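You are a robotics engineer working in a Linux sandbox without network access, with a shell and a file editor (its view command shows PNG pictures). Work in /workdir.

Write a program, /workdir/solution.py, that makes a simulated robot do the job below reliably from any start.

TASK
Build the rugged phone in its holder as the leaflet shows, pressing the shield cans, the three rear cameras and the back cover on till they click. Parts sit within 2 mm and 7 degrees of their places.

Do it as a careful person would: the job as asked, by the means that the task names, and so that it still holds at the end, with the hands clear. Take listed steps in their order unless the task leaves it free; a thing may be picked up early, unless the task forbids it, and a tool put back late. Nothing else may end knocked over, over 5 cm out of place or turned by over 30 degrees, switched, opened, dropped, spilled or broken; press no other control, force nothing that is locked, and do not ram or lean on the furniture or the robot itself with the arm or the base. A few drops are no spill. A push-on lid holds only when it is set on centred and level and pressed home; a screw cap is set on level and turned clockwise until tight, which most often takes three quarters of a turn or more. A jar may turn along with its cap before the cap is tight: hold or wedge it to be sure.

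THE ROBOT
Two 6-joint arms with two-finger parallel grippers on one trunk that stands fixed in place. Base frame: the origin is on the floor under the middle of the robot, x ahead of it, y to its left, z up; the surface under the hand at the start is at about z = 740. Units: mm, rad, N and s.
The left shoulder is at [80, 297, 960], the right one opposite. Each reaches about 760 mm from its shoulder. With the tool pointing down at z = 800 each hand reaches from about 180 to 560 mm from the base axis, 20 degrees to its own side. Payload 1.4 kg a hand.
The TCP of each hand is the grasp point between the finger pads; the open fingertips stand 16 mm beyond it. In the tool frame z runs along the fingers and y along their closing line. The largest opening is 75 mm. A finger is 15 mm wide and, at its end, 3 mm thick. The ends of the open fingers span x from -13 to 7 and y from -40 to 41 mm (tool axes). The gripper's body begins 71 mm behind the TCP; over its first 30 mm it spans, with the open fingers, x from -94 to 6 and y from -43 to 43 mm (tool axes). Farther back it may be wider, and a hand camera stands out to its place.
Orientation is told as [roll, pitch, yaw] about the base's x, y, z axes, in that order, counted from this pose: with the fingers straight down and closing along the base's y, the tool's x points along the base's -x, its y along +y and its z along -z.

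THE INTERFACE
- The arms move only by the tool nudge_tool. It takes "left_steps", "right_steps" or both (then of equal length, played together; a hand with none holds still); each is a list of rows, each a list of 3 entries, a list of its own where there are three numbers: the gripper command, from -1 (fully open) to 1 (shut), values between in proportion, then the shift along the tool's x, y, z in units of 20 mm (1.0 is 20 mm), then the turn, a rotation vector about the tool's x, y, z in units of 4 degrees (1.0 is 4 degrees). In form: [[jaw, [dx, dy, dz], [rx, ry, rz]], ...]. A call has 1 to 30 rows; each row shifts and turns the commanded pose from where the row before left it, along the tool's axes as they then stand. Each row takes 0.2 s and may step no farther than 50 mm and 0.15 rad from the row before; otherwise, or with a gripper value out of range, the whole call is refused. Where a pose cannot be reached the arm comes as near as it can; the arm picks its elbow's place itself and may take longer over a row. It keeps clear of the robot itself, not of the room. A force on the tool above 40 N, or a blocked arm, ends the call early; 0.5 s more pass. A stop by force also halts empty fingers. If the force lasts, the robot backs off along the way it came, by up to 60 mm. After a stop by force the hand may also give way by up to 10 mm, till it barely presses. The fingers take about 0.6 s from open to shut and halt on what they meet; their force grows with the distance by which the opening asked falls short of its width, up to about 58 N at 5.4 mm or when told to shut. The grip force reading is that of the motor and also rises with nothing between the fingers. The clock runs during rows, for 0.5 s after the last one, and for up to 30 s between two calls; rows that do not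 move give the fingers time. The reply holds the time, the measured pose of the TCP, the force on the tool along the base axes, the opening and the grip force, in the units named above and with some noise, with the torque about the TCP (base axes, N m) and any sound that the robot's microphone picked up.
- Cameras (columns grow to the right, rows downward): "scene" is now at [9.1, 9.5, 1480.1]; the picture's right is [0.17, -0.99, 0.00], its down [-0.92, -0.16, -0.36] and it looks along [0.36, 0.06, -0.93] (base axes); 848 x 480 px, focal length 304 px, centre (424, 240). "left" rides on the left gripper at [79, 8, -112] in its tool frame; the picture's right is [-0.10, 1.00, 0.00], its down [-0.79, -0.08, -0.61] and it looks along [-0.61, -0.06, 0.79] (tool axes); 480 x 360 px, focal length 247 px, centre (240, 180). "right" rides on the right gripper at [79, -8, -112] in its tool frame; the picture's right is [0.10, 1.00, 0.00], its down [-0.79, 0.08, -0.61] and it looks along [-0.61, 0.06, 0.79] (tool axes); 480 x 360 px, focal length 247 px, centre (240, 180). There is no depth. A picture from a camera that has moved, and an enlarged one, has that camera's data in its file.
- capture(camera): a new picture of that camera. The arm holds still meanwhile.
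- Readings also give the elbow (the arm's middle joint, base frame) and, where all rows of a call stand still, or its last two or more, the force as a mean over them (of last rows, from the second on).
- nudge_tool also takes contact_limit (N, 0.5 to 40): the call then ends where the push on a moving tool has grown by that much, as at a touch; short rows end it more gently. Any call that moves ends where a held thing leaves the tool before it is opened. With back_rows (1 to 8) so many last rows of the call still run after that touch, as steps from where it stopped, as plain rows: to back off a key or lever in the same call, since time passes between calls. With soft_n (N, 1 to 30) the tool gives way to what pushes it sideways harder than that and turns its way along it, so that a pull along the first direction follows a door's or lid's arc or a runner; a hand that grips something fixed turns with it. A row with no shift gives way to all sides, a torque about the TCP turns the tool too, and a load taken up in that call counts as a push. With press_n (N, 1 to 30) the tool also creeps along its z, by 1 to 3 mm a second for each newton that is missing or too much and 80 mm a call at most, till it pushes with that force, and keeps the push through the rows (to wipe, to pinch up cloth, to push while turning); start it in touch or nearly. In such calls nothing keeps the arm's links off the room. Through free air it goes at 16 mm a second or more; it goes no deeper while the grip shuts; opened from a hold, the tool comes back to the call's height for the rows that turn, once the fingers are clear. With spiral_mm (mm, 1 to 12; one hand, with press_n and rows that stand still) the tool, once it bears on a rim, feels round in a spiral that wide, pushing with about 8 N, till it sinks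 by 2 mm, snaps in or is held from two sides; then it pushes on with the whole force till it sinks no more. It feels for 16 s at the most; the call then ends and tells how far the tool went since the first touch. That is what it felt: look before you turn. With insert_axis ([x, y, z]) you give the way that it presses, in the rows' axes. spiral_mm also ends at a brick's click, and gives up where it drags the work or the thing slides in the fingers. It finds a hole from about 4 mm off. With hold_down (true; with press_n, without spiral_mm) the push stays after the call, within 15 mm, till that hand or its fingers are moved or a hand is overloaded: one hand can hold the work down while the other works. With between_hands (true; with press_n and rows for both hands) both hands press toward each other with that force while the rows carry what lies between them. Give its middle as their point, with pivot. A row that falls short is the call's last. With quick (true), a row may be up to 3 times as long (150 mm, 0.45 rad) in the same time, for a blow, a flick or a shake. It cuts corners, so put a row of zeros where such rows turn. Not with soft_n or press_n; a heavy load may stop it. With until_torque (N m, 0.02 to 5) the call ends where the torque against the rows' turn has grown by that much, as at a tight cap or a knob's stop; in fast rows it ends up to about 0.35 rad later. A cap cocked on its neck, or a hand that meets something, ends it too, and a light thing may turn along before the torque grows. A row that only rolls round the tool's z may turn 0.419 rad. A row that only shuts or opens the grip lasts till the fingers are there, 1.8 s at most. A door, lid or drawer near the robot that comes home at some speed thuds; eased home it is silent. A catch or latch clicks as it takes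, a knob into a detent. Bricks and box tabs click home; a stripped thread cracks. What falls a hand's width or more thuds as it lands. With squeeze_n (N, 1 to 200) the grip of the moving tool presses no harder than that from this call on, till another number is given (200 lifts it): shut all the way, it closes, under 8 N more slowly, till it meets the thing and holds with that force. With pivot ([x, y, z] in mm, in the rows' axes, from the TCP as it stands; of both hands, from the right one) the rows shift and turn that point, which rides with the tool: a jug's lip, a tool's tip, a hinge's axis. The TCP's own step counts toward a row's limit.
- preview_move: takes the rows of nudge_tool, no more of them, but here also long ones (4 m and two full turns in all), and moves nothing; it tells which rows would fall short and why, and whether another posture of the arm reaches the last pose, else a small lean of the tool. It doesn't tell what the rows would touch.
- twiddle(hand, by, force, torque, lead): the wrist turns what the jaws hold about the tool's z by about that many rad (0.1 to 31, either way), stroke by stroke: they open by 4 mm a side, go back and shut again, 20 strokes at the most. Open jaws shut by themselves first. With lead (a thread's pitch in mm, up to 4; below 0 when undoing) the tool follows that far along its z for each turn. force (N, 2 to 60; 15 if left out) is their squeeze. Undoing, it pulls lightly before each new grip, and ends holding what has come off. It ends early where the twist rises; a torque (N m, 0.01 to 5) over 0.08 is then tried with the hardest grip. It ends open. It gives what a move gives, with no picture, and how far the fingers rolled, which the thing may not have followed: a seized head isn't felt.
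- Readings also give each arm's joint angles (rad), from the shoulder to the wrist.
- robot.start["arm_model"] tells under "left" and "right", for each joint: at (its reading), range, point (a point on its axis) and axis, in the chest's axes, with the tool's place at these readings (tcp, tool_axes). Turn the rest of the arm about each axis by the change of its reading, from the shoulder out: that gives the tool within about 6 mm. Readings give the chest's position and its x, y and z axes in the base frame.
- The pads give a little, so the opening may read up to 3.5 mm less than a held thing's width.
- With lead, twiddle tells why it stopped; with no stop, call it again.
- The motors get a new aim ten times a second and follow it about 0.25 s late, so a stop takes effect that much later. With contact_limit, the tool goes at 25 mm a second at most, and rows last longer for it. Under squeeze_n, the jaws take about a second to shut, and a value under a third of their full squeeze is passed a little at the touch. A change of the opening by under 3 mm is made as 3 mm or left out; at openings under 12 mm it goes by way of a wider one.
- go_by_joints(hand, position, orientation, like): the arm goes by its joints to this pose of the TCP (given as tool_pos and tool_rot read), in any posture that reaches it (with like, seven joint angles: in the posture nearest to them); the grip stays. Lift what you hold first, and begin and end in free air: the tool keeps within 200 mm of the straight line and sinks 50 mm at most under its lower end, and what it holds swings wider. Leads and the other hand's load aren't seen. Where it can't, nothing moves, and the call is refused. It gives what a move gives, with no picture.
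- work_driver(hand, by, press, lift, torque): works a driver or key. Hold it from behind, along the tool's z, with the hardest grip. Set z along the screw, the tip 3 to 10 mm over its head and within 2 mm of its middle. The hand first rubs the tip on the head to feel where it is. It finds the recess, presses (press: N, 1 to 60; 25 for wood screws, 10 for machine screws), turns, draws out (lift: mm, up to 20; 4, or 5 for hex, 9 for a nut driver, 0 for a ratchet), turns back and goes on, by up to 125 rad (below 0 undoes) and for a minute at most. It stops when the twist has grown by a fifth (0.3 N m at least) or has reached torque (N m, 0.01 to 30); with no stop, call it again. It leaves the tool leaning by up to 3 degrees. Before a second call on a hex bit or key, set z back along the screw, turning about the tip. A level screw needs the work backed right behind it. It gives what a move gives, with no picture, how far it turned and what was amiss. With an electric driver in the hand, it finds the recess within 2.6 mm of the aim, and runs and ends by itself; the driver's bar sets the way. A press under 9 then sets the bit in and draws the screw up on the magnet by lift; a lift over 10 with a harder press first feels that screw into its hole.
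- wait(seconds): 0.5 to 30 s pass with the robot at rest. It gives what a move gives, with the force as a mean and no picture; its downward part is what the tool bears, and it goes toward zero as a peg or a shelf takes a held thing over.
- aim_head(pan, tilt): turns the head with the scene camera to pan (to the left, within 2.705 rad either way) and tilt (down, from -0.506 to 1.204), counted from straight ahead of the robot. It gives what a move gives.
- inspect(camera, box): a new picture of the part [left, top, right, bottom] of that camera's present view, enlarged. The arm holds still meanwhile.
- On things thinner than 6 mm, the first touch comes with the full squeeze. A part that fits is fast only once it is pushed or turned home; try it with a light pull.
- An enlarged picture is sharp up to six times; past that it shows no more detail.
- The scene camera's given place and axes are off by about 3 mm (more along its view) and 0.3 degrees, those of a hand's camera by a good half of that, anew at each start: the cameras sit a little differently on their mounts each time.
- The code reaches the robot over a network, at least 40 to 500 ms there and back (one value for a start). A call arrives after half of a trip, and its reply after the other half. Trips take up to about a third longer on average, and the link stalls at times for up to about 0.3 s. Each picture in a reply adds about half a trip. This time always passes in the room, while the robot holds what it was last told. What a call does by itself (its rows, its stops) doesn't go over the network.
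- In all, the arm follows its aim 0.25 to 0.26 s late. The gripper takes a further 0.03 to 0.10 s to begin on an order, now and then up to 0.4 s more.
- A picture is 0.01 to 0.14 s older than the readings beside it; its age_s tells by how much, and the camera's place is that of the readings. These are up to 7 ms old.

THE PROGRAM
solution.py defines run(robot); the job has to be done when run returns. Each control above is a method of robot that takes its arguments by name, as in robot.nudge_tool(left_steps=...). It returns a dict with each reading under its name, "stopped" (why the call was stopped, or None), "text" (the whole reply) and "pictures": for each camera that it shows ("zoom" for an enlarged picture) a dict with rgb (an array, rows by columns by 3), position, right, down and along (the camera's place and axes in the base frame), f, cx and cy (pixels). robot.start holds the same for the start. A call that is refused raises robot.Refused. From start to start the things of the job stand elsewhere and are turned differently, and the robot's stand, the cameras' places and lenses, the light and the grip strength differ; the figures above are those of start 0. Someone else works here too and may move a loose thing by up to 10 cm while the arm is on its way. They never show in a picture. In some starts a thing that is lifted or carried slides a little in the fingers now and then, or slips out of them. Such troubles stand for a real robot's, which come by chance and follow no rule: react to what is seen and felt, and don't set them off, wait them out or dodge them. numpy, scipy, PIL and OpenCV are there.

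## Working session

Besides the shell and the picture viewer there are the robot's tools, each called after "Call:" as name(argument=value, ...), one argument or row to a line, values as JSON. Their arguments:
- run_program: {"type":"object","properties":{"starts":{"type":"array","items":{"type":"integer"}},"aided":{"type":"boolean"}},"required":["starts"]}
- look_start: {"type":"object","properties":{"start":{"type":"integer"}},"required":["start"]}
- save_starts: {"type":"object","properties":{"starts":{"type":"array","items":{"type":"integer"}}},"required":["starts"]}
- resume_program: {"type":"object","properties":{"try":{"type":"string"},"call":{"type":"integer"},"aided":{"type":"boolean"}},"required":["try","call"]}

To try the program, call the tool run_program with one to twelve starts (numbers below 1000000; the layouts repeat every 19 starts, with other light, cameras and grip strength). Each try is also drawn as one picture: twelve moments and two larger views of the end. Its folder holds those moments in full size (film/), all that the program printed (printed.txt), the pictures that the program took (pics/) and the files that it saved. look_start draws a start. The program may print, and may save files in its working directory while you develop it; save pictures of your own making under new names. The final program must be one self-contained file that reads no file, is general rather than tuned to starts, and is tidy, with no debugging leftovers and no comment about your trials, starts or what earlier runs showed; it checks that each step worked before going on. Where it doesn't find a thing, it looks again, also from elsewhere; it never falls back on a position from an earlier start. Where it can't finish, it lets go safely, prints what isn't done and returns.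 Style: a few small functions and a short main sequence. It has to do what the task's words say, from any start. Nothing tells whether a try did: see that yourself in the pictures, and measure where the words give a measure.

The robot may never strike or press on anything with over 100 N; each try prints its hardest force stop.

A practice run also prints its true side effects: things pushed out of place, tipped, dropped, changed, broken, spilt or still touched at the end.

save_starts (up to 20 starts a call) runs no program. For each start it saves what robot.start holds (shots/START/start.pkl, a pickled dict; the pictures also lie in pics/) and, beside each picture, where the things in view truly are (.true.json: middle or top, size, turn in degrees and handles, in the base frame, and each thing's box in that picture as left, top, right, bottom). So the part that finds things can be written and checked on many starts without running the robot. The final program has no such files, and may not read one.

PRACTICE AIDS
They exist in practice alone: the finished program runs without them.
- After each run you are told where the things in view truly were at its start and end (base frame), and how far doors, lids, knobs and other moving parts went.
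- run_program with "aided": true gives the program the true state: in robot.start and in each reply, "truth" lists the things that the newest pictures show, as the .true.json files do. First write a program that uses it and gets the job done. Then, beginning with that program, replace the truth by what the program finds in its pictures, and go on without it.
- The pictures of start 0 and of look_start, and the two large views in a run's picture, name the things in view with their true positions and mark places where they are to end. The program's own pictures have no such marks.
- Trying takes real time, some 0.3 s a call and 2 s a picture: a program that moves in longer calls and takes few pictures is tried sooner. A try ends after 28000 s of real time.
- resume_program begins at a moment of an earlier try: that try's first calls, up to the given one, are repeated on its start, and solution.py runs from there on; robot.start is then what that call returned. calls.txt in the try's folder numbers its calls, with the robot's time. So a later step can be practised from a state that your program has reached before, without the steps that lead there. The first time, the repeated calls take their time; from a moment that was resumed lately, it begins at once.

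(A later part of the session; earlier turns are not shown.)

```bash
cd /workdir && cat src/c_geom.py src/d_vision.py
```

```text
# ---------------------------------------------------------------- poses

def pose(p=(0, 0, 0), rotation=np.eye(3)):
    T = np.eye(4)
    T[:3, :3], T[:3, 3] = rotation, p
    return T


def turn(axes, *degrees):
    return Rotation.from_euler(axes, degrees if len(degrees) > 1 else degrees[0], degrees=True).as_matrix()


def flat(x, y, z, yaw=0.0):
    return pose((x, y, z), turn('z', yaw))


def inv(T):
    return pose(-T[:3, :3].T @ T[:3, 3], T[:3, :3].T)


def carry(T, points):
    return np.asarray(points, float) @ T[:3, :3].T + T[:3, 3]


def step_pose(step):
    return pose(step[:3], Rotation.from_rotvec(step[3:]).as_matrix())


def step_of(T):
    return np.r_[T[:3, 3], Rotation.from_matrix(T[:3, :3]).as_rotvec()]


def yaw_of(T):
    return np.degrees(np.arctan2(T[1, 0], T[0, 0]))


def lean_of(T):
    return np.degrees(np.arccos(np.clip(T[2, 2], -1, 1)))


def unit(v):
    return v / (np.linalg.norm(v, axis=-1, keepdims=True) + 1e-9)


# ---------------------------------------------------------------- seeing

FOCUS, FAR = 150, 3000


class View:
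    """A picture with its camera's pose in the mat frame, and a mask of what the hand doesn't hide."""

    def __init__(self, picture, T, enlarged=False):
        self.rgb, self.f, self.T, self.enlarged = picture['rgb'].astype(np.float32), picture['f'], T, enlarged
        self.centre = np.array([picture['cx'], picture['cy']]) - 0.5
        self.free = np.ones(self.rgb.shape[:2], np.uint8)

    def pixels(self, points):
        p = carry(inv(self.T), points)
        return self.centre + self.f * p[..., :2] / np.maximum(p[..., 2:], 1)

    def rays(self, uv):
        return unit(np.c_[(uv - self.centre) / self.f, np.ones(len(uv))]) @ self.T[:3, :3].T

    def shows(self, uv):
        size = np.array(self.free.shape[::-1])
        at = np.clip(uv, 0, size - 1).astype(int)
        return ((uv > 3) & (uv < size - 4)).all(1) & (self.free[at[:, 1], at[:, 0]] > 0)

    def sample(self, uv):
        return cv2.remap(self.rgb, uv.astype(np.float32), None, cv2.INTER_LINEAR, borderMode=cv2.BORDER_REPLICATE)


def camera_pose(picture):
    axes = np.column_stack([picture['right'], picture['down'], picture['along']])
    return pose(picture['position'], Rotation.from_matrix(axes).as_matrix())


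def cast(things, eye, rays):
    """How far each ray goes among the things, given as (solids, pose), and the colour that it meets."""
    depth, colour = np.full(len(rays), 1e4), np.tile(np.array(TABLE, float), (len(rays), 1))
    for solids, T in things:
        solids, o, d = np.asarray(solids), carry(inv(T), eye), rays @ T[:3, :3] + 1e-9
        low = np.c_[solids[:, :2] - solids[:, 2:4], solids[:, 4]] - o
        high = np.c_[solids[:, :2] + solids[:, 2:4], solids[:, 5]] - o
        middle, reach = (low + high) / 2, np.linalg.norm(high - low, axis=1) / 2
        r, s = np.nonzero((d @ middle.T) ** 2 > (middle ** 2).sum(1) - reach ** 2)
        a, b = low[s] / d[r], high[s] / d[r]
        enter, leave = np.minimum(a, b), np.maximum(a, b)
        k = solids[s, 6] >= solids[s, 2:4].max(1)
        dk, mk = d[r[k], :2], middle[s[k], :2]
        dd = (dk ** 2).sum(1)
        along = (dk * mk).sum(1) / dd
        half = along ** 2 - ((mk ** 2).sum(1) - solids[s[k], 2] ** 2) / dd
        half = np.sign(half) * np.sqrt(np.abs(half))
        enter[k, :2], leave[k, :2] = (along - half)[:, None], (along + half)[:, None]
        t = enter.max(1)
        hits = np.flatnonzero((t < leave.min(1)) & (t > 0) & (t < depth[r]))
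        hits = hits[np.argsort(-t[hits])]
        depth[r[hits]] = t[hits]
        colour[r[hits]] = np.where((enter[hits, 2] >= t[hits])[:, None], solids[s[hits], 7:10], solids[s[hits], 10:13])
    return depth, colour


def rims(solids, eye, spacing):
    """Points and directions along the rims of the solids, and up the flanks of tall round ones."""
    out = []
    for index, (x, y, hx, hy, z0, z1, corner) in enumerate(np.asarray(solids)[:, :7]):
        if corner >= max(hx, hy):
            a = np.linspace(0, 2 * np.pi, max(10, int(2 * np.pi * hx / spacing)), endpoint=False)
            n = np.c_[np.cos(a), np.sin(a)]
            xy = n * hx + (x, y)
            across = unit(np.array([y - eye[1], eye[0] - x]))
            out += [[[*((x, y) + s * hx * across), z, 0, 0, 1, index]] for s in (-1, 1) for z in np.arange(z0 + 2.5, z1 - 1, spacing)]
        else:
            xs, ys = ((np.arange(k) + 0.5) / k * 2 * h - h for h in (hx - corner, hy - corner)
                      for k in [int(2 * h / spacing + 0.5) or 1])
            xy = np.vstack([np.c_[0 * ys + s * hx, ys] for s in (-1, 1)] + [np.c_[xs, 0 * xs + s * hy] for s in (-1, 1)]) + (x, y)
            n = np.repeat([[-1, 0], [1, 0], [0, -1], [0, 1]], [len(ys)] * 2 + [len(xs)] * 2, 0)
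        rows = np.c_[xy, np.full(len(xy), z1), -n[:, 1], n[:, 0], np.zeros(len(xy)), np.full(len(xy), index)]
        out.append(rows)
        if z1 - z0 > 0.5:
            out.append(rows[((eye[:2] - xy) * n).sum(1) > 0] - (0, 0, z1 - z0, 0, 0, 0, 0))
    return np.vstack(out)


class Edges:
    """The edge points of some things that a view should show, with the change of colour across each."""

    def __init__(self, view, things, others=(), grid=False, gap=5):
        eye, rows = view.T[:3, 3], []
        for number, (solids, T) in enumerate(things):
            solids = np.asarray(solids)
            distance = max(np.linalg.norm(T[:3, 3] - eye) if solids[:, 2].max() < 100 else eye[2], 120)
            r = rims(solids, carry(inv(T), eye), gap * distance / view.f)
            rows.append(np.c_[carry(T, r[:, :3]), r[:, 3:6] @ T[:3, :3].T, r[:, 6], np.full(len(r), number)])
        if grid:
            rows.append([[x, y + 10, 0, 0, 1, 0, -1, -1] for x in GRID_X for y in GRID_Y[:-1]]
                        + [[x + 10, y, 0, 1, 0, 0, -2, -1] for x in GRID_X[:-1] for y in GRID_Y])
        rows = np.vstack(rows)
        rows = rows[view.shows(view.pixels(rows[:, :3]))]
        uv = view.pixels(rows[:, :3])
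        tangent = view.pixels(rows[:, :3] + rows[:, 3:6]) - uv
        normal = unit(tangent)[:, ::-1] * (1, -1)
        depth, colour = cast([*things, *others], eye, view.rays(np.vstack([uv, uv + 1.5 * normal, uv - 1.5 * normal])))
        n, line = len(rows), rows[:, 6] < 0
        change = colour[n:2 * n] - colour[2 * n:]
        change[line] = 20
        keep = (depth[:n] > np.linalg.norm(rows[:, :3] - eye, axis=1) - 0.3) & (np.linalg.norm(change, axis=1) > 30)
        self.view, self.points, self.normal, self.change, self.line = view, rows[keep, :3], normal[keep], change[keep], line[keep]
        self.rows, self.length = rows[keep], np.linalg.norm(tangent[keep], axis=1)

    def responses(self, reach):
        """How much the picture looks like each edge (0 to 1), at every half pixel across it."""
        uv, across = self.view.pixels(self.points), np.arange(-2 * reach - 4, 2 * reach + 5) / 2
        middle = uv[:, None] + self.normal[:, None] * across[:, None]
        along = self.normal[:, ::-1] * (1, -1) * np.where(self.line, 1.5 * self.length, 1)[:, None]
        profile = np.mean([self.view.sample(middle + k * along[:, None]) for k in (-2, -1, 0, 1, 2)], 0)
        profile = np.einsum('nkc,nc->nk', profile, unit(self.change))
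        slope = (profile[:, 6:-2] - profile[:, 2:-6]) / (0.5 * np.linalg.norm(self.change, axis=1)[:, None])
        ridge = (profile[:, 4:-4] - np.maximum(profile[:, 8:], profile[:, :-8])) / 5
        value = np.maximum(np.where(self.line[:, None], ridge, slope), 0)
        return value / (value + 0.5)


def peaks(response, expected, width):
    """The likeliest place of each edge near where it is expected, in pixels, and its strength."""
    reach = (response.shape[1] - 1) / 4
    across = np.arange(1, response.shape[1] - 1) / 2 - reach
    a, b, c = response[:, :-2], response[:, 1:-1], response[:, 2:]
    score = b * ((b >= a) & (b > c)) * np.exp(-0.5 * ((across - expected[:, None]) / width) ** 2)
    row, k = np.arange(len(b)), score.argmax(1)
    a, b, c = a[row, k], b[row, k], c[row, k]
    return across[k] + np.clip(0.25 * (c - a) / (2 * b - a - c + 1e-6), -0.3, 0.3), b * (score[row, k] > 0)


def slopes(edges, frame):
    """Pixels that each edge point moves across its edge for a small step, in the frame's axes, of what it is on."""
    view = edges.view
    p = carry(inv(view.T), edges.points)
    g = np.c_[edges.normal, -(edges.normal * p[:, :2]).sum(1) / p[:, 2]] * view.f / p[:, 2:]
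    g = g @ view.T[:3, :3].T @ frame[:3, :3]
    return np.c_[g, np.cross(carry(inv(frame), edges.points), g)]


def fit(edge_sets, frame, spread, reach, centre=np.zeros(6)):
    """The small step that lays the edges on the pictures' own, given its expected size along and about the frame's axes.

    Also gives the share of the edges that is then found, and the step's covariance.
    """
    J = np.vstack([slopes(e, frame) for e in edge_sets])
    prior = np.diag(1 / np.square(np.r_[spread[:3], np.radians(spread[3:])]))
    if len(J) < 8:
        return np.zeros(6), 0.0, np.linalg.inv(prior)
    response = np.vstack([e.responses(reach) for e in edge_sets if len(e.points)])
    step = np.zeros(6)
    for width in np.geomspace(reach / 1.5, 0.7, 9):
        found, strength = peaks(response, J @ step, 1.5 * width)
        weight = strength ** 2 / (1 + ((found - J @ step) / width) ** 2) ** 2 / (0.5 + width ** 2)
        H = J.T @ (J * weight[:, None]) + prior
        step = np.linalg.solve(H, J.T @ (weight * found) + prior @ centre)
    return step, np.mean((strength > 0.35) & (np.abs(found - J @ step) < 1.2)), np.linalg.inv(H)


def gradients(view, shrink):
    """The picture's colour slopes along columns and rows, smaller and with strong edges toned down."""
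    small = cv2.GaussianBlur(cv2.resize(view.rgb, None, fx=1 / shrink, fy=1 / shrink, interpolation=cv2.INTER_AREA), (0, 0), 0.9)
    g = np.array([cv2.Sobel(small, -1, 1, 0), cv2.Sobel(small, -1, 0, 1)]) / 8
    free = cv2.resize(view.free, small.shape[1::-1], interpolation=cv2.INTER_NEAREST)
    return g * (free / (np.sqrt((g ** 2).sum((0, 3))) + 12))[..., None].astype(np.float32)


def slide(edges, reach, shrink=2, slopes_seen=None):
    """The shift in the picture, up to reach pixels, at which the edges match best, and how well (0 to 1)."""
    g = gradients(edges.view, shrink) if slopes_seen is None else slopes_seen
    k = ~edges.line
    if k.sum() < 8:
        return np.zeros(2), 0.0
    at = np.rint((edges.view.pixels(edges.points[k]) + 0.5) / shrink - 0.5).astype(int)
    low, size, pad = at.min(0), np.ptp(at, axis=0) + 1, int(reach / shrink) + 1
    score = 0
    for axis in (0, 1):
        template = np.zeros((size[1], size[0], 3), np.float32)
        np.add.at(template, (at[:, 1] - low[1], at[:, 0] - low[0]), unit(edges.change[k]) * edges.normal[k, axis, None])
        padded = cv2.copyMakeBorder(g[axis], pad, pad, pad, pad, cv2.BORDER_CONSTANT)
        window = padded[low[1]:low[1] + size[1] + 2 * pad, low[0]:low[0] + size[0] + 2 * pad]
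        score = score + cv2.matchTemplate(window, template, cv2.TM_CCORR)
    _, best, _, where = cv2.minMaxLoc(score)
    return (np.array(where) - pad) * float(shrink), best / k.sum()


def place_camera(views, things, others, reach, spread=(20, 20, 20, 5, 5, 5), rounds=(8, 4, 3)):
    """Corrects the pose that the views share, by the things of known place.

    Gives the share of their edges that is found, and the covariance of the point in focus.
    """
    def move(T):
        for view in views:
            view.T = T

    first = views[0]
    if reach:
        shift, _ = slide(Edges(first, things, others), reach)
        move(first.T @ pose(rotation=Rotation.from_rotvec(np.array([shift[1], -shift[0], 0]) / first.f).as_matrix()))
    for width in rounds:
        frame = first.T @ pose((0, 0, FOCUS))
        step, share, cov = fit([Edges(v, things, others, grid=width < 5) for v in views], frame, spread, width)
        move(frame @ inv(step_pose(step)) @ pose((0, 0, -FOCUS)))
    return share, cov


def locate(solids, guess, views, others, spread, reach=0, axes=np.eye(4)):
    """The pose of a thing near a guess, and the share of its edges that is found there.

    spread: the expected error along and about the axes, which are fixed to the thing.
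    reach: how many mm it may lie aside in the enlarged views.
    """
    frame = guess @ axes
    if reach:
        middle = carry(inv(axes), (0, 0, np.asarray(solids)[:, 5].mean()))
        rows, shifts = [np.diag(0.3 / np.array(spread[:3]))], [np.zeros(3)]
        for view in [view for view in views if view.enlarged]:
            uv = view.pixels(carry(frame, middle + np.eye(4, 3)))
            rows.append((uv[:3] - uv[3]).T)
            shifts.append(slide(Edges(view, [(solids, guess)], others), reach * np.abs(rows[-1]).max())[0])
        frame = frame @ pose(np.linalg.lstsq(np.vstack(rows), np.concatenate(shifts))[0])
    start = frame
    for width in (14, 8, 4, 3)[reach < 7:]:
        edge_sets = [Edges(view, [(solids, frame @ inv(axes))], others) for view in views]
        step, share, _ = fit(edge_sets, frame, spread, width, step_of(inv(frame) @ start))
        frame = frame @ step_pose(step)
    return frame @ inv(axes), share


def tones(rgb):
    """Colours as numbers whose distance counts hue more than shade."""
    logs = np.log(rgb + 15)
    return logs - 0.7 * logs.mean(-1, keepdims=True)


def oddness(view, things, step):
    """At every so many pixels: how far the picture's colour is from what the things should show there, and that colour."""
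    uv = np.moveaxis(np.indices(view.free.shape)[::-1, ::step, ::step], 0, 2)
    depth, colour = cast(things, view.T[:3, 3], view.rays(uv.reshape(-1, 2)))
    colour, free = colour.reshape(*uv.shape[:2], 3), view.free[::step, ::step] > 0
    gap = tones(cv2.blur(view.rgb, (3, 3))[::step, ::step]) - tones(colour)
    known = free & (depth.reshape(free.shape) < FAR)
    light = np.median(gap[known if known.any() else free], 0)
    return np.linalg.norm(gap - light, axis=2) * free, colour


def evidence(solids, T, views, others):
    """Whether the colours of the views speak for a thing at a pose (up to 1) or against it (down to -1)."""
    sums = np.zeros(2)
    for view in views:
        (absent, plain), (present, painted) = (oddness(view, things, 5) for things in (others, [*others, (solids, T)]))
        sums += [odd[(plain != painted).any(2)].sum() for odd in (absent, present)]
    return (sums[0] - sums[1]) / (sums.sum() + 1e-9)


def from_above(middle, radius, scale):
    """An empty view of a square round a point from far above, with so many pixels to a mm."""
    size = 2 * int(radius * scale)
    return View({'rgb': np.zeros((size, size, 3)), 'f': FAR * scale, 'cx': size / 2, 'cy': size / 2},
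                pose(np.add(middle, (0, 0, FAR)), turn('x', 180)))


def search(solids, view, known, middle, radius, scale, step):
    """The best match for a thing that lies level with a point and within a radius of it: its score and pose.

    What the known things explain is left out, and so is all that lies far off the mat. step: the degrees between the turns tried.
    """
    top = np.add(middle, (0, 0, np.median(np.asarray(solids)[:, 5])))
    blank, seen = from_above(top, radius, scale), from_above(top, radius, scale)
    rays = seen.rays(np.indices(seen.free.shape)[::-1].reshape(2, -1).T)
    points = (seen.T[:3, 3] - rays * FAR / rays[:, 2:]).reshape(*seen.free.shape, 3)
    maps = view.pixels(points).astype(np.float32)
    seen.rgb, seen.free = view.sample(maps), cv2.remap(view.free, maps, None, cv2.INTER_NEAREST)
    if known:
        odd = np.clip(oddness(view, known, 2)[0] / 0.25 - 0.8, 0, 1).astype(np.float32)
        odd = cv2.dilate(cv2.erode(odd, np.ones((2, 2)), anchor=(0, 0)), np.ones((6, 6)))
        near = (np.abs(points - MAT_MIDDLE)[..., :2] < np.add(MAT_SHAPE[0][2:4], (45, 80))).all(2)
        seen.free = seen.free * near * cv2.remap(odd, maps / 2, None, cv2.INTER_LINEAR)
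    slopes_seen, found = gradients(seen, 1), []
    for yaw in range(-180, 180, step):
        T = flat(*middle, yaw)
        shift, score = slide(Edges(blank, [(solids, T)], [(MAT_SHAPE, pose(middle))] * bool(known), gap=2), radius * scale, 1, slopes_seen)
        found.append((score, pose((shift[0] / scale, -shift[1] / scale, 0)) @ T))
    return max(found, key=lambda match: match[0])


def fingertip(view):
    """The middle of the last 6 square mm of the finger that an enlarged view shows against the mat."""
    crop = np.s_[95:265, 150:330]
    blue, free = cv2.GaussianBlur(view.rgb[..., 2] - view.rgb[..., 0], (0, 0), 1.5)[crop], view.free[crop] > 0
    dark = blue < 0.5 * np.median(blue[free])
    labels = cv2.connectedComponents(dark.astype(np.uint8))[1]
    finger = labels == np.bincount(labels[dark & ~free], minlength=2).argmax()
    top = finger.any(1).argmax()
    column = int(np.flatnonzero(finger[top]).mean())
    window = np.zeros_like(finger)
    window[max(top - 15, 0):top + 45, max(column - 45, 0):column + 45] = True
    near = cv2.dilate(finger.astype(np.uint8), np.ones((9, 9))) > 0
    finger = window & near & (blue < (np.median(blue[window & ~near]) + np.median(blue[window & finger])) / 2)
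    counts = finger.sum(1)
    weight = finger * np.clip((6 * (view.f / FOCUS) ** 2 - np.cumsum(counts) + counts) / np.maximum(counts, 1), 0, 1)[:, None]
    return (np.indices(finger.shape)[::-1] * weight).sum((1, 2)) / (weight.sum() + 1e-9) + (crop[1].start, crop[0].start)
```

```bash
cd /workdir && cat src/e_arm.py src/f_plan.py
```

```text
# ---------------------------------------------------------------- arms
# A hand's pose has its origin between the ends of the fingers, y along the closing line, z up the fingers and
# x away from its camera.

UPRIGHT = np.diag([-1.0, 1.0, -1.0])
TIPS = pose((2, 0, 16), UPRIGHT)
JOINTS = [0, 1, 3, 4, 5, 6]
STIFFNESS = np.array([80, 80, 80, 10, 10, 10]) * 1000.0
FRICTION = np.array([0.0045, 0.013, 0.009, 0.007, 0.0085, 0.005])
SLACK, BENT, CARRY = 0.0025, 0.42, 48
# A finger's sections: height, the far edge's x and the thickness.
FINGER = np.array([[0, 8, 3.2], [20, 26, 7.5], [60, 67, 24], [75, 80, 27]])
# The front edge of the plate that the arms stand on, in the base frame.
PLATE = np.array([163, 0, 856])
FINGERTIPS = np.array([[-4, -39.35, 0.65], [-4, 39.35, 0.65]])


class Failed(Exception):
    """A step didn't work."""


class Stopped(Failed):
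    """The robot ended a move early."""


class Lost(Failed):
    """A part isn't where it was."""


def hand_pose(p, yaw, tilt):
    return pose(p, turn('yz', -tilt, yaw))


class Chain:
    """The joints and links of one arm, in the base frame."""

    def __init__(self, start, side):
        model, chest = start['arm_model'][side], np.array(start['chest position'])
        self.at, self.range = np.array(model['at'])[JOINTS], np.array(model['range'])[JOINTS].T + [[0.02], [-0.02]]
        self.range[0, 2] = BENT
        self.points, self.axes = np.array(model['point'])[JOINTS] + chest, unit(np.array(model['axis'])[JOINTS])
        self.home = pose(model['tcp'] + chest, Rotation.from_matrix(np.transpose(model['tool_axes'])).as_matrix()) @ TIPS

    def forward(self, q):
        """The hand's poses and Jacobians for rows of joint angles."""
        q = np.atleast_2d(q)
        spins = Rotation.from_rotvec(((q - self.at)[..., None] * self.axes).reshape(-1, 3)).as_matrix().reshape(-1, 6, 3, 3)
        T, axes, points = np.tile(np.eye(4), (len(q), 1, 1)), np.zeros((len(q), 6, 3)), np.zeros((len(q), 6, 3))
        for j in range(6):
            axes[:, j], points[:, j] = T[:, :3, :3] @ self.axes[j], T[:, :3, :3] @ self.points[j] + T[:, :3, 3]
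            T[:, :3, :3] = T[:, :3, :3] @ spins[:, j]
            T[:, :3, 3] = points[:, j] - T[:, :3, :3] @ self.points[j]
        T = T @ self.home
        return T, np.concatenate([np.cross(axes, T[:, None, :3, 3] - points), axes], 2).mT

    def inverse(self, T, q=None, rounds=20, offsets=0):
        """Joint angles for the hand's poses, and by how many mm each falls short."""
        T, scale = np.reshape(T, (-1, 4, 4)), np.array([1, 1, 1, 200, 200, 200])
        if q is None:
            bearing = np.arctan2(*(T[:, :2, 3] - self.points[0, :2]).T[::-1])
            roll = (np.arctan2(-T[:, 0, 1], T[:, 1, 1]) - bearing + np.pi) % (2 * np.pi) - np.pi
            q = np.c_[-bearing, np.tile([0.8, 1.3, 1.0, 1.57], (len(T), 1)), roll]
        q = np.atleast_2d(q)
        for _ in range(rounds):
            now, J = self.forward(q + offsets)
            gap = scale * np.c_[T[:, :3, 3] - now[:, :3, 3], Rotation.from_matrix(T[:, :3, :3] @ now[:, :3, :3].mT).as_rotvec()]
            J, step = J * scale[:, None], 0 * q
            for _ in range(2):
                J = J * ~((q <= self.range[0]) & (step < 0) | (q >= self.range[1]) & (step > 0))[:, None]
                step = np.linalg.solve(J.mT @ J + 4 * np.eye(6), J.mT @ gap[..., None])[..., 0]
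            q = np.clip(q + step / np.maximum(1, np.abs(step).max(1, keepdims=True) / 0.3), *self.range)
        return q, np.linalg.norm(gap, axis=1)


class Arm(Chain):
    """One arm: its readings, what has been learnt about their errors, and moves that allow for its friction."""

    def __init__(self, robot, side):
        super().__init__(robot.start, side)
        self.robot, self.side, self.jaw = robot, side, 75.0
        self.parked, self.calibrated, self.snapped, self.held = False, False, False, None
        # The readings' errors: six joint offsets, the sag of three joints under load, and the mat's place and turn.
        self.errors, self.cov = np.zeros(13), np.diag(np.r_[[0.04] * 6, [0.015] * 3, 8, 8, 6, 0.6] ** 2)
        # How far each joint trails its command: whichever way it moves, and on top of that against its motion.
        self.drag, self.drag_cov = np.c_[np.zeros(6), FRICTION], np.tile(np.diag([0.005, 0.002]) ** 2, (6, 1, 1))
        self.q = np.array(robot.start[side + '_joint angles'])[JOINTS]
        self.turret = self.q[0]
        self.note(robot.start)
        self.aim, self.command = self.reading, self.q
        self.camera = self.mount = inv(self.reading) @ camera_pose(robot.start['pictures'][side])
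        self.reset()

    def note(self, reply):
        """Takes in the readings of a reply."""
        self.reply, self.width, self.force = reply, reply[self.side + '_width'], np.array(reply[self.side + '_force'])
        axes = Rotation.from_euler('xyz', reply[self.side + '_tool_rot']).as_matrix() @ UPRIGHT
        self.snapped |= 'snap' in reply['text'] or 'click' in reply['text']
        self.reading = pose(reply[self.side + '_tool_pos'], axes) @ TIPS
        q = self.inverse(self.reading, np.array(reply[self.side + '_joint angles'])[JOINTS], 2)[0][0]
        moved, self.q = np.abs(q - self.q).sum(), q
        self.turret = np.clip(self.turret, q[0] - SLACK, q[0] + SLACK)
        self.cov[:6, :6] += np.eye(6) * 0.002 ** 2 * min(moved, 1)
        self.drag_cov[:, 0, 0] += np.array([0.001, 0.003, 0.003, 0.003, 0.002, 0.001]) ** 2 * moved ** 2 + 0.0003 ** 2

    def offsets(self, q, errors):
        return errors[:6] + np.r_[0, errors[6:9], 0, 0] * self.forward(q)[1][:, 2] / 300

    def pose(self, change=0):
        """Where the hand truly is, in the mat frame."""
        errors = self.errors + change
        return inv(flat(*errors[9:])) @ self.forward(np.r_[self.turret, self.q[1:]] + self.offsets(self.q, errors))[0][0]

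    def angles(self, targets):
        """What the joints read with the hand at poses in the mat frame, and by how many mm each falls short."""
        targets = flat(*self.errors[9:]) @ targets
        q = self.inverse(targets, rounds=12)[0]
        offsets = self.offsets(q - self.errors[:6], self.errors)
        return self.inverse(targets, q - offsets, 6, offsets)

    def reach(self, target):
        q, short = self.angles(target)
        if short[0] > 1:
            raise Failed('a pose is out of reach')
        return q[0]

    def learn(self, seen, cov):
        """Corrects the errors by the camera's pose as a picture shows it."""
        ahead = self.mount @ pose((0, 0, FOCUS))
        back = inv(self.pose() @ ahead)
        H = np.transpose([step_of(back @ self.pose(d * 1e-5) @ ahead) / 1e-5 for d in np.eye(13)])
        gain = self.cov @ H.T @ np.linalg.inv(H @ self.cov @ H.T + cov)
        self.errors = self.errors + gain @ step_of(back @ seen @ pose((0, 0, FOCUS)))
        self.cov = self.cov - gain @ H @ self.cov
        self.cov = (self.cov + self.cov.T) / 2

    def send(self, commands, **options):
        """Moves through the commanded joint angles, one row each."""
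        rows = []
        for aim in self.forward(np.clip(commands, *self.range))[0]:
            step = step_of(TIPS @ inv(self.aim) @ aim @ inv(TIPS))
            parts = int(max(np.linalg.norm(step[:3]) / 45, np.linalg.norm(step[3:]) / 0.14)) + 1
            for k in range(parts, 0, -1):
                step = step_of(TIPS @ inv(self.aim) @ aim @ inv(TIPS)) / k
                rows.append([float(np.clip(1 - self.jaw / 37.5, -1, 1)), list(step[:3] / 20), list(np.degrees(step[3:]) / 4)])
                self.aim = aim if k == 1 else self.aim @ inv(TIPS) @ step_pose(step) @ TIPS
        self.command = commands[-1]
        for first in range(0, len(rows), 30):
            self.note(self.robot.nudge_tool(**{self.side + '_steps': rows[first:first + 30]}, **options))
            if self.reply['stopped']:
                self.aim, self.command = self.reading, self.q
                raise Stopped(self.reply['stopped'])

    def reset(self):
        """Sets the robot's own aim to the command anew: the two drift apart over many moves."""
        command = np.clip(self.command, *self.range)
        aim = self.forward(command)[0][0]
        tool = aim @ inv(TIPS)
        with suppress(self.robot.Refused):
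            self.note(self.robot.go_by_joints(hand=self.side, position=list(tool[:3, 3]), like=list(np.insert(command, 2, 0)),
                                              orientation=list(Rotation.from_matrix(tool[:3, :3] @ UPRIGHT).as_euler('xyz'))))
            self.aim = aim

    def trailed(self, command, way):
        """Learns from how far the joints have stayed behind a command after a free move the given ways."""
        H = np.c_[np.ones(6), way]
        PH = np.einsum('jab,jb->ja', self.drag_cov, H)
        gain = PH / ((PH * H).sum(1) + 0.003 ** 2)[:, None]
        self.drag += gain * np.clip(command - self.q - (self.drag * H).sum(1), -0.012, 0.012)[:, None]
        self.drag_cov -= gain[:, :, None] * PH[:, None]

    def rise(self, q):
        """Joint steps that raise the fingertips by 1 mm, with every joint in motion so that none sticks."""
        J = self.forward(q)[1][0]
        return np.linalg.solve(np.vstack([J[:3], np.eye(6)[[0, 2, 5]]]), [0, 0, 1, 0.0008, -0.0016, 0.0006])

    def column(self, q, heights, way=-1):
        """Commands that go down (-1) or up (1) through the given heights above the joint angles."""
        up = self.rise(q)
        return q + self.drag[:, 0] + way * self.drag[:, 1] * np.sign(up) + np.outer(heights, up)

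    def bearing(self, q, forces):
        """Commands that press straight down from the joint angles with the given forces."""
        return self.column(q, [0]) - np.outer(forces, self.forward(q)[1][0, 2] / STIFFNESS)

    def come_down(self, target, height=20, before=None, push=0):
        """Comes straight down to a pose from above it, and rests there or bears on it with a force."""
        q = self.reach(target) - np.r_[SLACK, np.zeros(5)]
        if before is None:
            before = self.column(self.q, np.array([0.15, 0.4, 0.8]) * max(target[2, 3] + height - self.pose()[2, 3], 0), 1)
        commands = [*before, *self.column(q, height * np.array([1, 1, 0.6, 0.3, 0.12, 0.04, 0]))]
        if push:
            self.send([*commands, *self.bearing(q, push * np.array([0.1, 0.25, 0.5, 0.75, 1, 1]))])
        else:
            self.send([*commands, commands[-1], q + self.drag[:, 0]])
            self.trailed(commands[-1], -np.sign(self.rise(q)))
        self.turret = self.q[0] + SLACK

    def lift(self, height):
        """Goes straight up."""
        self.send(self.column(self.q, [0, 3, min(8, height), height, height], 1))

    def go(self, target, level=CARRY):
        """Goes up to a level, over to a pose and down to it."""
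        q, height, self.parked = self.reach(target), max(20, level - target[2, 3]), False
        if self.pose()[2, 3] < level - 3:
            self.lift(level - self.pose()[2, 3])
        self.reset()
        ends = np.array([self.command, self.column(q, [height])[0]])
        places = self.forward(ends)[0][:, :3, 3]
        count = int(max(np.linalg.norm(places[1] - places[0]) / 22, np.abs(ends[1] - ends[0]).max() / 0.09)) + 2
        share = (1 - np.cos(np.pi * np.arange(1, count) / count))[:, None] / 2
        path = ends[0] + share * (ends[1] - ends[0])
        poses = self.forward(path)[0]
        poses[:, :3, 3] = places[0] + share * (places[1] - places[0])
        self.come_down(target, height, self.inverse(poses, path, 6)[0])

    def park(self):
        if not self.parked:
            self.go(inv(flat(*self.errors[9:])) @ hand_pose((250, 400 if self.side == 'left' else -400, 950), 0, 0))
        self.parked = True

    def grip(self, jaw, **options):
        self.jaw = jaw
        self.send([self.command] * 2, **options)

    def view(self, box=None):
        """A new picture of the hand's camera, or of a part of its view, with the fingers and the robot's plate masked."""
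        if box is None:
            picture = self.robot.capture(camera=self.side)['pictures'][self.side]
        else:
            picture = self.robot.inspect(camera=self.side, box=[float(b) for b in box])['pictures']['zoom']
        view = View(picture, self.mount, box is not None)
        for s in SIDES:
            corners = np.array([[(x, s * (self.width / 2 + y), z) for x in (-5.3, far) for y in (-0.2, thick + 1)] for z, far, thick in FINGER])
            for k in range(len(FINGER) - 1):
                outline = cv2.convexHull(np.rint(view.pixels(corners[k:k + 2].reshape(-1, 3))).astype(np.int32))
                cv2.fillConvexPoly(view.free, outline, 0)
        view.free[max(0, int(view.pixels(np.array([-5, 40, 74]))[1])):] = 0
        view.T = self.pose() @ self.mount
        eye = flat(*self.errors[9:]) @ view.T
        if eye[2, 3] > PLATE[2]:
            normal = np.cross(PLATE + (8, 0, 0) - eye[:3, 3], (0, 1, 0)) @ eye[:3, :3]
            v, u = np.indices(view.free.shape)
            view.free[normal[0] * (u - view.centre[0]) + normal[1] * (v - view.centre[1]) + normal[2] * view.f < 0] = 0
        view.free = cv2.erode(view.free, np.ones((7, 7), np.uint8))
        return view

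    def calibrate(self):
        """Corrects the camera's mount by where it shows the open fingertips against the mat. Tells whether that worked."""
        rays = []
        for point in FINGERTIPS:
            middle = View(self.robot.start['pictures'][self.side], self.mount).pixels(point)
            view = self.view(np.r_[middle - (40, 30), middle + (40, 30)])
            view.T = self.mount
            rays.append(view.rays(fingertip(view)[None])[0])
        across = np.eye(3) - np.einsum('ka,kb->kab', rays, rays)
        eye = np.linalg.lstsq(np.vstack(across), np.einsum('kab,kb->ka', across, FINGERTIPS).ravel())[0]
        miss = np.abs(np.einsum('kab,kb->ka', across, FINGERTIPS - eye)).max()
        say('tips', self.side, round(miss, 3), eye - self.camera[:3, 3])
        if miss < 0.4 and np.linalg.norm(eye - self.camera[:3, 3]) < 9:
            self.mount, self.calibrated = pose(eye, self.mount[:3, :3]), True
            self.cov[:6, :6] += np.eye(6) * 0.01 ** 2
        return self.calibrated

    def look(self, things, others=(), close=None):
        """Looks, finds the hand's true pose by the things of known place, and gives the views.

        close: a point in the mat frame and the size in mm of what is to be seen enlarged round it.
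        """
        views = [self.view()]
        guess, best = views[0].T, (0, None, None)
        for reach, roll in ((0, 0), (40, 0), (60, 4), (60, -4), (60, 8), (60, -8)):
            views[0].T = guess @ inv(self.mount) @ flat(0, 0, 0, roll) @ self.mount
            best = max(best, (*place_camera(views, things, others, reach), views[0].T), key=lambda b: b[0])
            if best[0] > 0.62:
                break
        share, cov, views[0].T = best
        if share < 0.45:
            raise Failed('the hand camera finds no bearings')
        if close is not None:
            point, size = close
            half = np.clip(size / 2 * views[0].f / np.linalg.norm(point - guess[:3, 3]), 40, 200) * np.array([1, 0.75])
            middle = np.clip(views[0].pixels(point), half, (480, 360) - half)
            views.append(self.view(np.r_[middle - half, middle + half]))
            views[1].T = views[0].T
            share, cov = place_camera(views, things, others, 0, rounds=(5, 3))
        self.learn(views[0].T, 4 * cov + np.diag([0.03] * 3 + [0.0008] * 3) ** 2)
        self.share = share
        for view in views:
            view.T = self.pose() @ self.mount
        return views


# ---------------------------------------------------------------- planning

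TILTS = np.arange(0, 41, 5)
GAPS = (22, 12, 8, 5, 3.5)
# The fingertips, the camera, and the corners of the gripper's body.
HULL = np.array([(0, 0, 0), (-77, 0, 128)] + [(x, 30 * s, 100) for x in (5, 78) for s in SIDES])
SPOTS = np.array([(x, y, 0.0) for x in range(-200, 81, 20) for y in range(-320, 321, 20)])


def above(T, height):
    return pose((0, 0, height)) @ T


def extent(name):
    """A part's size along x and y, and its height."""
    solids = np.asarray(SHAPES[name])
    return np.r_[2 * (np.abs(solids[:, :2]) + solids[:, 2:4]).max(0), solids[:, 5].max()]


def patch(size, step):
    """Points all over a rectangle round the origin."""
    return np.array([(x, y, 0) for x in np.linspace(-size[0] / 2, size[0] / 2, int(size[0] / step) + 2)
                     for y in np.linspace(-size[1] / 2, size[1] / 2, int(size[1] / step) + 2)])


def heights(things, points):
    """The top of whatever stands under each point."""
    top = np.full(len(points), -8.0)
    for solids, T in things:
        local = carry(inv(T), points)
        solids = np.asarray(solids)
        solids = solids[((solids[:, :2] + solids[:, 2:4] > local[:, :2].min(0)) & (solids[:, :2] - solids[:, 2:4] < local[:, :2].max(0))).all(1)]
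        beyond = np.maximum(np.abs(local[:, None, :2] - solids[:, :2]) - solids[:, 2:4] + solids[:, 6:7], 0)
        inside = np.linalg.norm(beyond, axis=2) <= solids[:, 6]
        top = np.maximum(top, np.where(inside, points[:, 2:] + solids[:, 5] - local[:, 2:], -8).max(1, initial=-8))
    return top


def bare(things, points):
    return np.abs(heights(things, points)).max() < 0.5


def overlap(things, hand, width, gap):
    """How much higher the hand has to be for its fingers to clear the things while they open from a width by a gap."""
    points = []
    for z in (0, 1.5, 3, 5, 8, 12):
        far, thick = (np.interp(z, FINGER[:, 0], FINGER[:, k]) for k in (1, 2))
        points += [(x, s * (width / 2 + y), z) for x in np.linspace(-5.5, far + 0.5, 9) for s in SIDES
                   for y in np.linspace(0.4, thick + gap / 2 + 0.3, 7)]
    points = carry(hand, points)
    return (heights(things, points) - points[:, 2]).max()


def clearance(arm, hands):
    """How many mm the hand and its camera stay from the robot's plate and shoulders at each of the poses."""
    points = (flat(*arm.errors[9:]) @ hands @ np.c_[HULL, np.ones(len(HULL))].T)[:, :3].mT
    plate = np.linalg.norm(np.maximum(points[:, 1:] - PLATE, 0)[..., ::2], axis=2)
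    shoulder = np.linalg.norm(np.abs(points[:, :2, :2]) - np.abs(arm.points[0, :2]), axis=2) - (100, 45)
    return np.c_[plate, shoulder].min(1)


def strain(arm, hands):
    """What it costs an arm to work at each of the poses: infinite where it can't."""
    (q, short), clear = arm.angles(np.array(hands)), clearance(arm, np.array(hands))
    room = np.minimum(q - arm.range[0], arm.range[1] - q)
    cost = (np.maximum(0.35 - room, 0) * (1, 1, 20, 10, 10, 5)).sum(1) + 0.15 * np.maximum(35 - clear, 0)
    return np.where((short < 0.5) & (room.min(1) > 0.1) & (clear > 14), cost, np.inf)


class Grip:
    """A way to hold a part: the arm, the hand's pose and its level axes in the part's frame, the part's width there, and the cost."""

    def __init__(self, arm, name, yaw, tilt):
        _, _, widths, low = PARTS[name]
        self.arm, self.name, self.yaw, self.tilt, self.width = arm, name, yaw, tilt, widths[int(yaw % 180 == 0)]
        slope = np.radians(tilt)
        ahead = 5 * np.cos(slope) - np.interp(tilt, (0, 10, 20, 35), (6.5, 5, 3.5, 2))
        self.axes = flat(0, 0, low, yaw)
        self.hand = self.axes @ hand_pose((ahead, 0, 5 * np.sin(slope)), 0, tilt)
        self.cost, self.gaps = ((tilt - 7) / 14) ** 2, [GAPS[0], GAPS[1]]

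    def make_room(self, ends, things):
        """Chooses how far to open at the source (0) and the goal (1), and holds higher where the fingers need it."""
        raised = 0
        for end, T in ends.items():
            options = [(max(overlap(things, T @ self.hand, self.width, gap) - (-0.3, 1.1)[end], 0), gap) for gap in GAPS[end:]]
            lift, self.gaps[end] = min(options, key=lambda option: 6 * option[0] + (15, 6)[end] / option[1])
            raised, self.cost = max(raised, lift), self.cost + (15, 6)[end] / self.gaps[end] - 0.5
        self.hand, self.cost = above(self.hand, raised), self.cost + 6 * raised if raised < 1.2 else np.inf


def good_grips(arms, name, ends, things):
    """The best grips for a part at its source (0), its goal (1) or both."""
    options, chosen = [], []
    for arm in arms:
        grips = [Grip(arm, name, yaw, tilt) for yaw in range(0, 360, 15 if name in ROUND else 90) for tilt in TILTS]
        grips = [grip for grip in grips if grip.width]
        for grip, cost in zip(grips, sum(strain(arm, [T @ grip.hand for grip in grips]) for T in ends.values())):
            grip.cost += cost
            options += [grip] * bool(cost < np.inf)
    for grip in sorted(options, key=lambda grip: grip.cost):
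        if len(chosen) >= 3 and grip.cost > chosen[2].cost:
            break
        grip.make_room(ends, things)
        chosen = sorted(chosen + [grip] * bool(grip.cost < np.inf), key=lambda grip: grip.cost)
    return chosen[:3]


def stopover(arms, name, source, goal, things):
    """The cost, first grip and free place on the mat for taking a part to its goal in two legs."""
    size = extent(name)[:2] + 24
    spots = sorted(SPOTS[::2], key=lambda spot: np.linalg.norm(spot - source[:3, 3]) + np.linalg.norm(spot - goal[:3, 3]))
    spots = [spot for spot in spots if bare(things, spot + patch([size.min()] * 2, 7))][:24]
    places = [T for spot in spots for yaw in range(0, 360, 15) for T in [flat(*spot, yaw)] if bare(things, carry(T, patch(size, 7)))]
    legs = [good_grips(arms, name, ends, things) for ends in ({0: source}, {1: goal})]
    if not (places and all(legs)):
        return np.inf, None, None
    first, second = (np.array([grip.cost + strain(grip.arm, [T @ grip.hand for T in places]) for grip in leg]) for leg in legs)
    costs = first + second.min(0)
    grip, place = np.unravel_index(costs.argmin(), costs.shape)
    return costs.min(), legs[0][grip], places[place]


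def plan(arms, name, source, goal, things):
    """The grip for a part and where to put it: at its goal, or at a stopover where no one grip does well at both ends."""
    best = [(grip.cost, grip, goal) for grip in good_grips(arms, name, {0: source, 1: goal}, things)] or [(np.inf, None, None)]
    if best[0][0] > 6:
        cost, grip, place = stopover(arms, name, source, goal, things)
        best.append((cost + 3, grip, place))
    cost, grip, place = min(best, key=lambda option: option[0])
    if cost == np.inf:
        raise Failed('no grip suits the ' + name)
    return grip, place


def best_hand(arms, point, spot, tilts=TILTS):
    """The arm and the hand's pose that best bring a spot of the hand's frame to a point."""
    hands = [hand_pose(point, yaw, tilt) @ pose(np.negative(spot)) for yaw in range(0, 360, 15) for tilt in tilts]
    costs = [strain(arm, hands) + [((lean_of(hand) - 8) / 9) ** 2 + (yaw_of(hand) / 150) ** 2 for hand in hands] for arm in arms]
    if np.min(costs) == np.inf:
        raise Failed('a place is out of reach')
    arm, hand = np.unravel_index(np.argmin(costs), np.shape(costs))
    return arms[arm], hands[hand]
```

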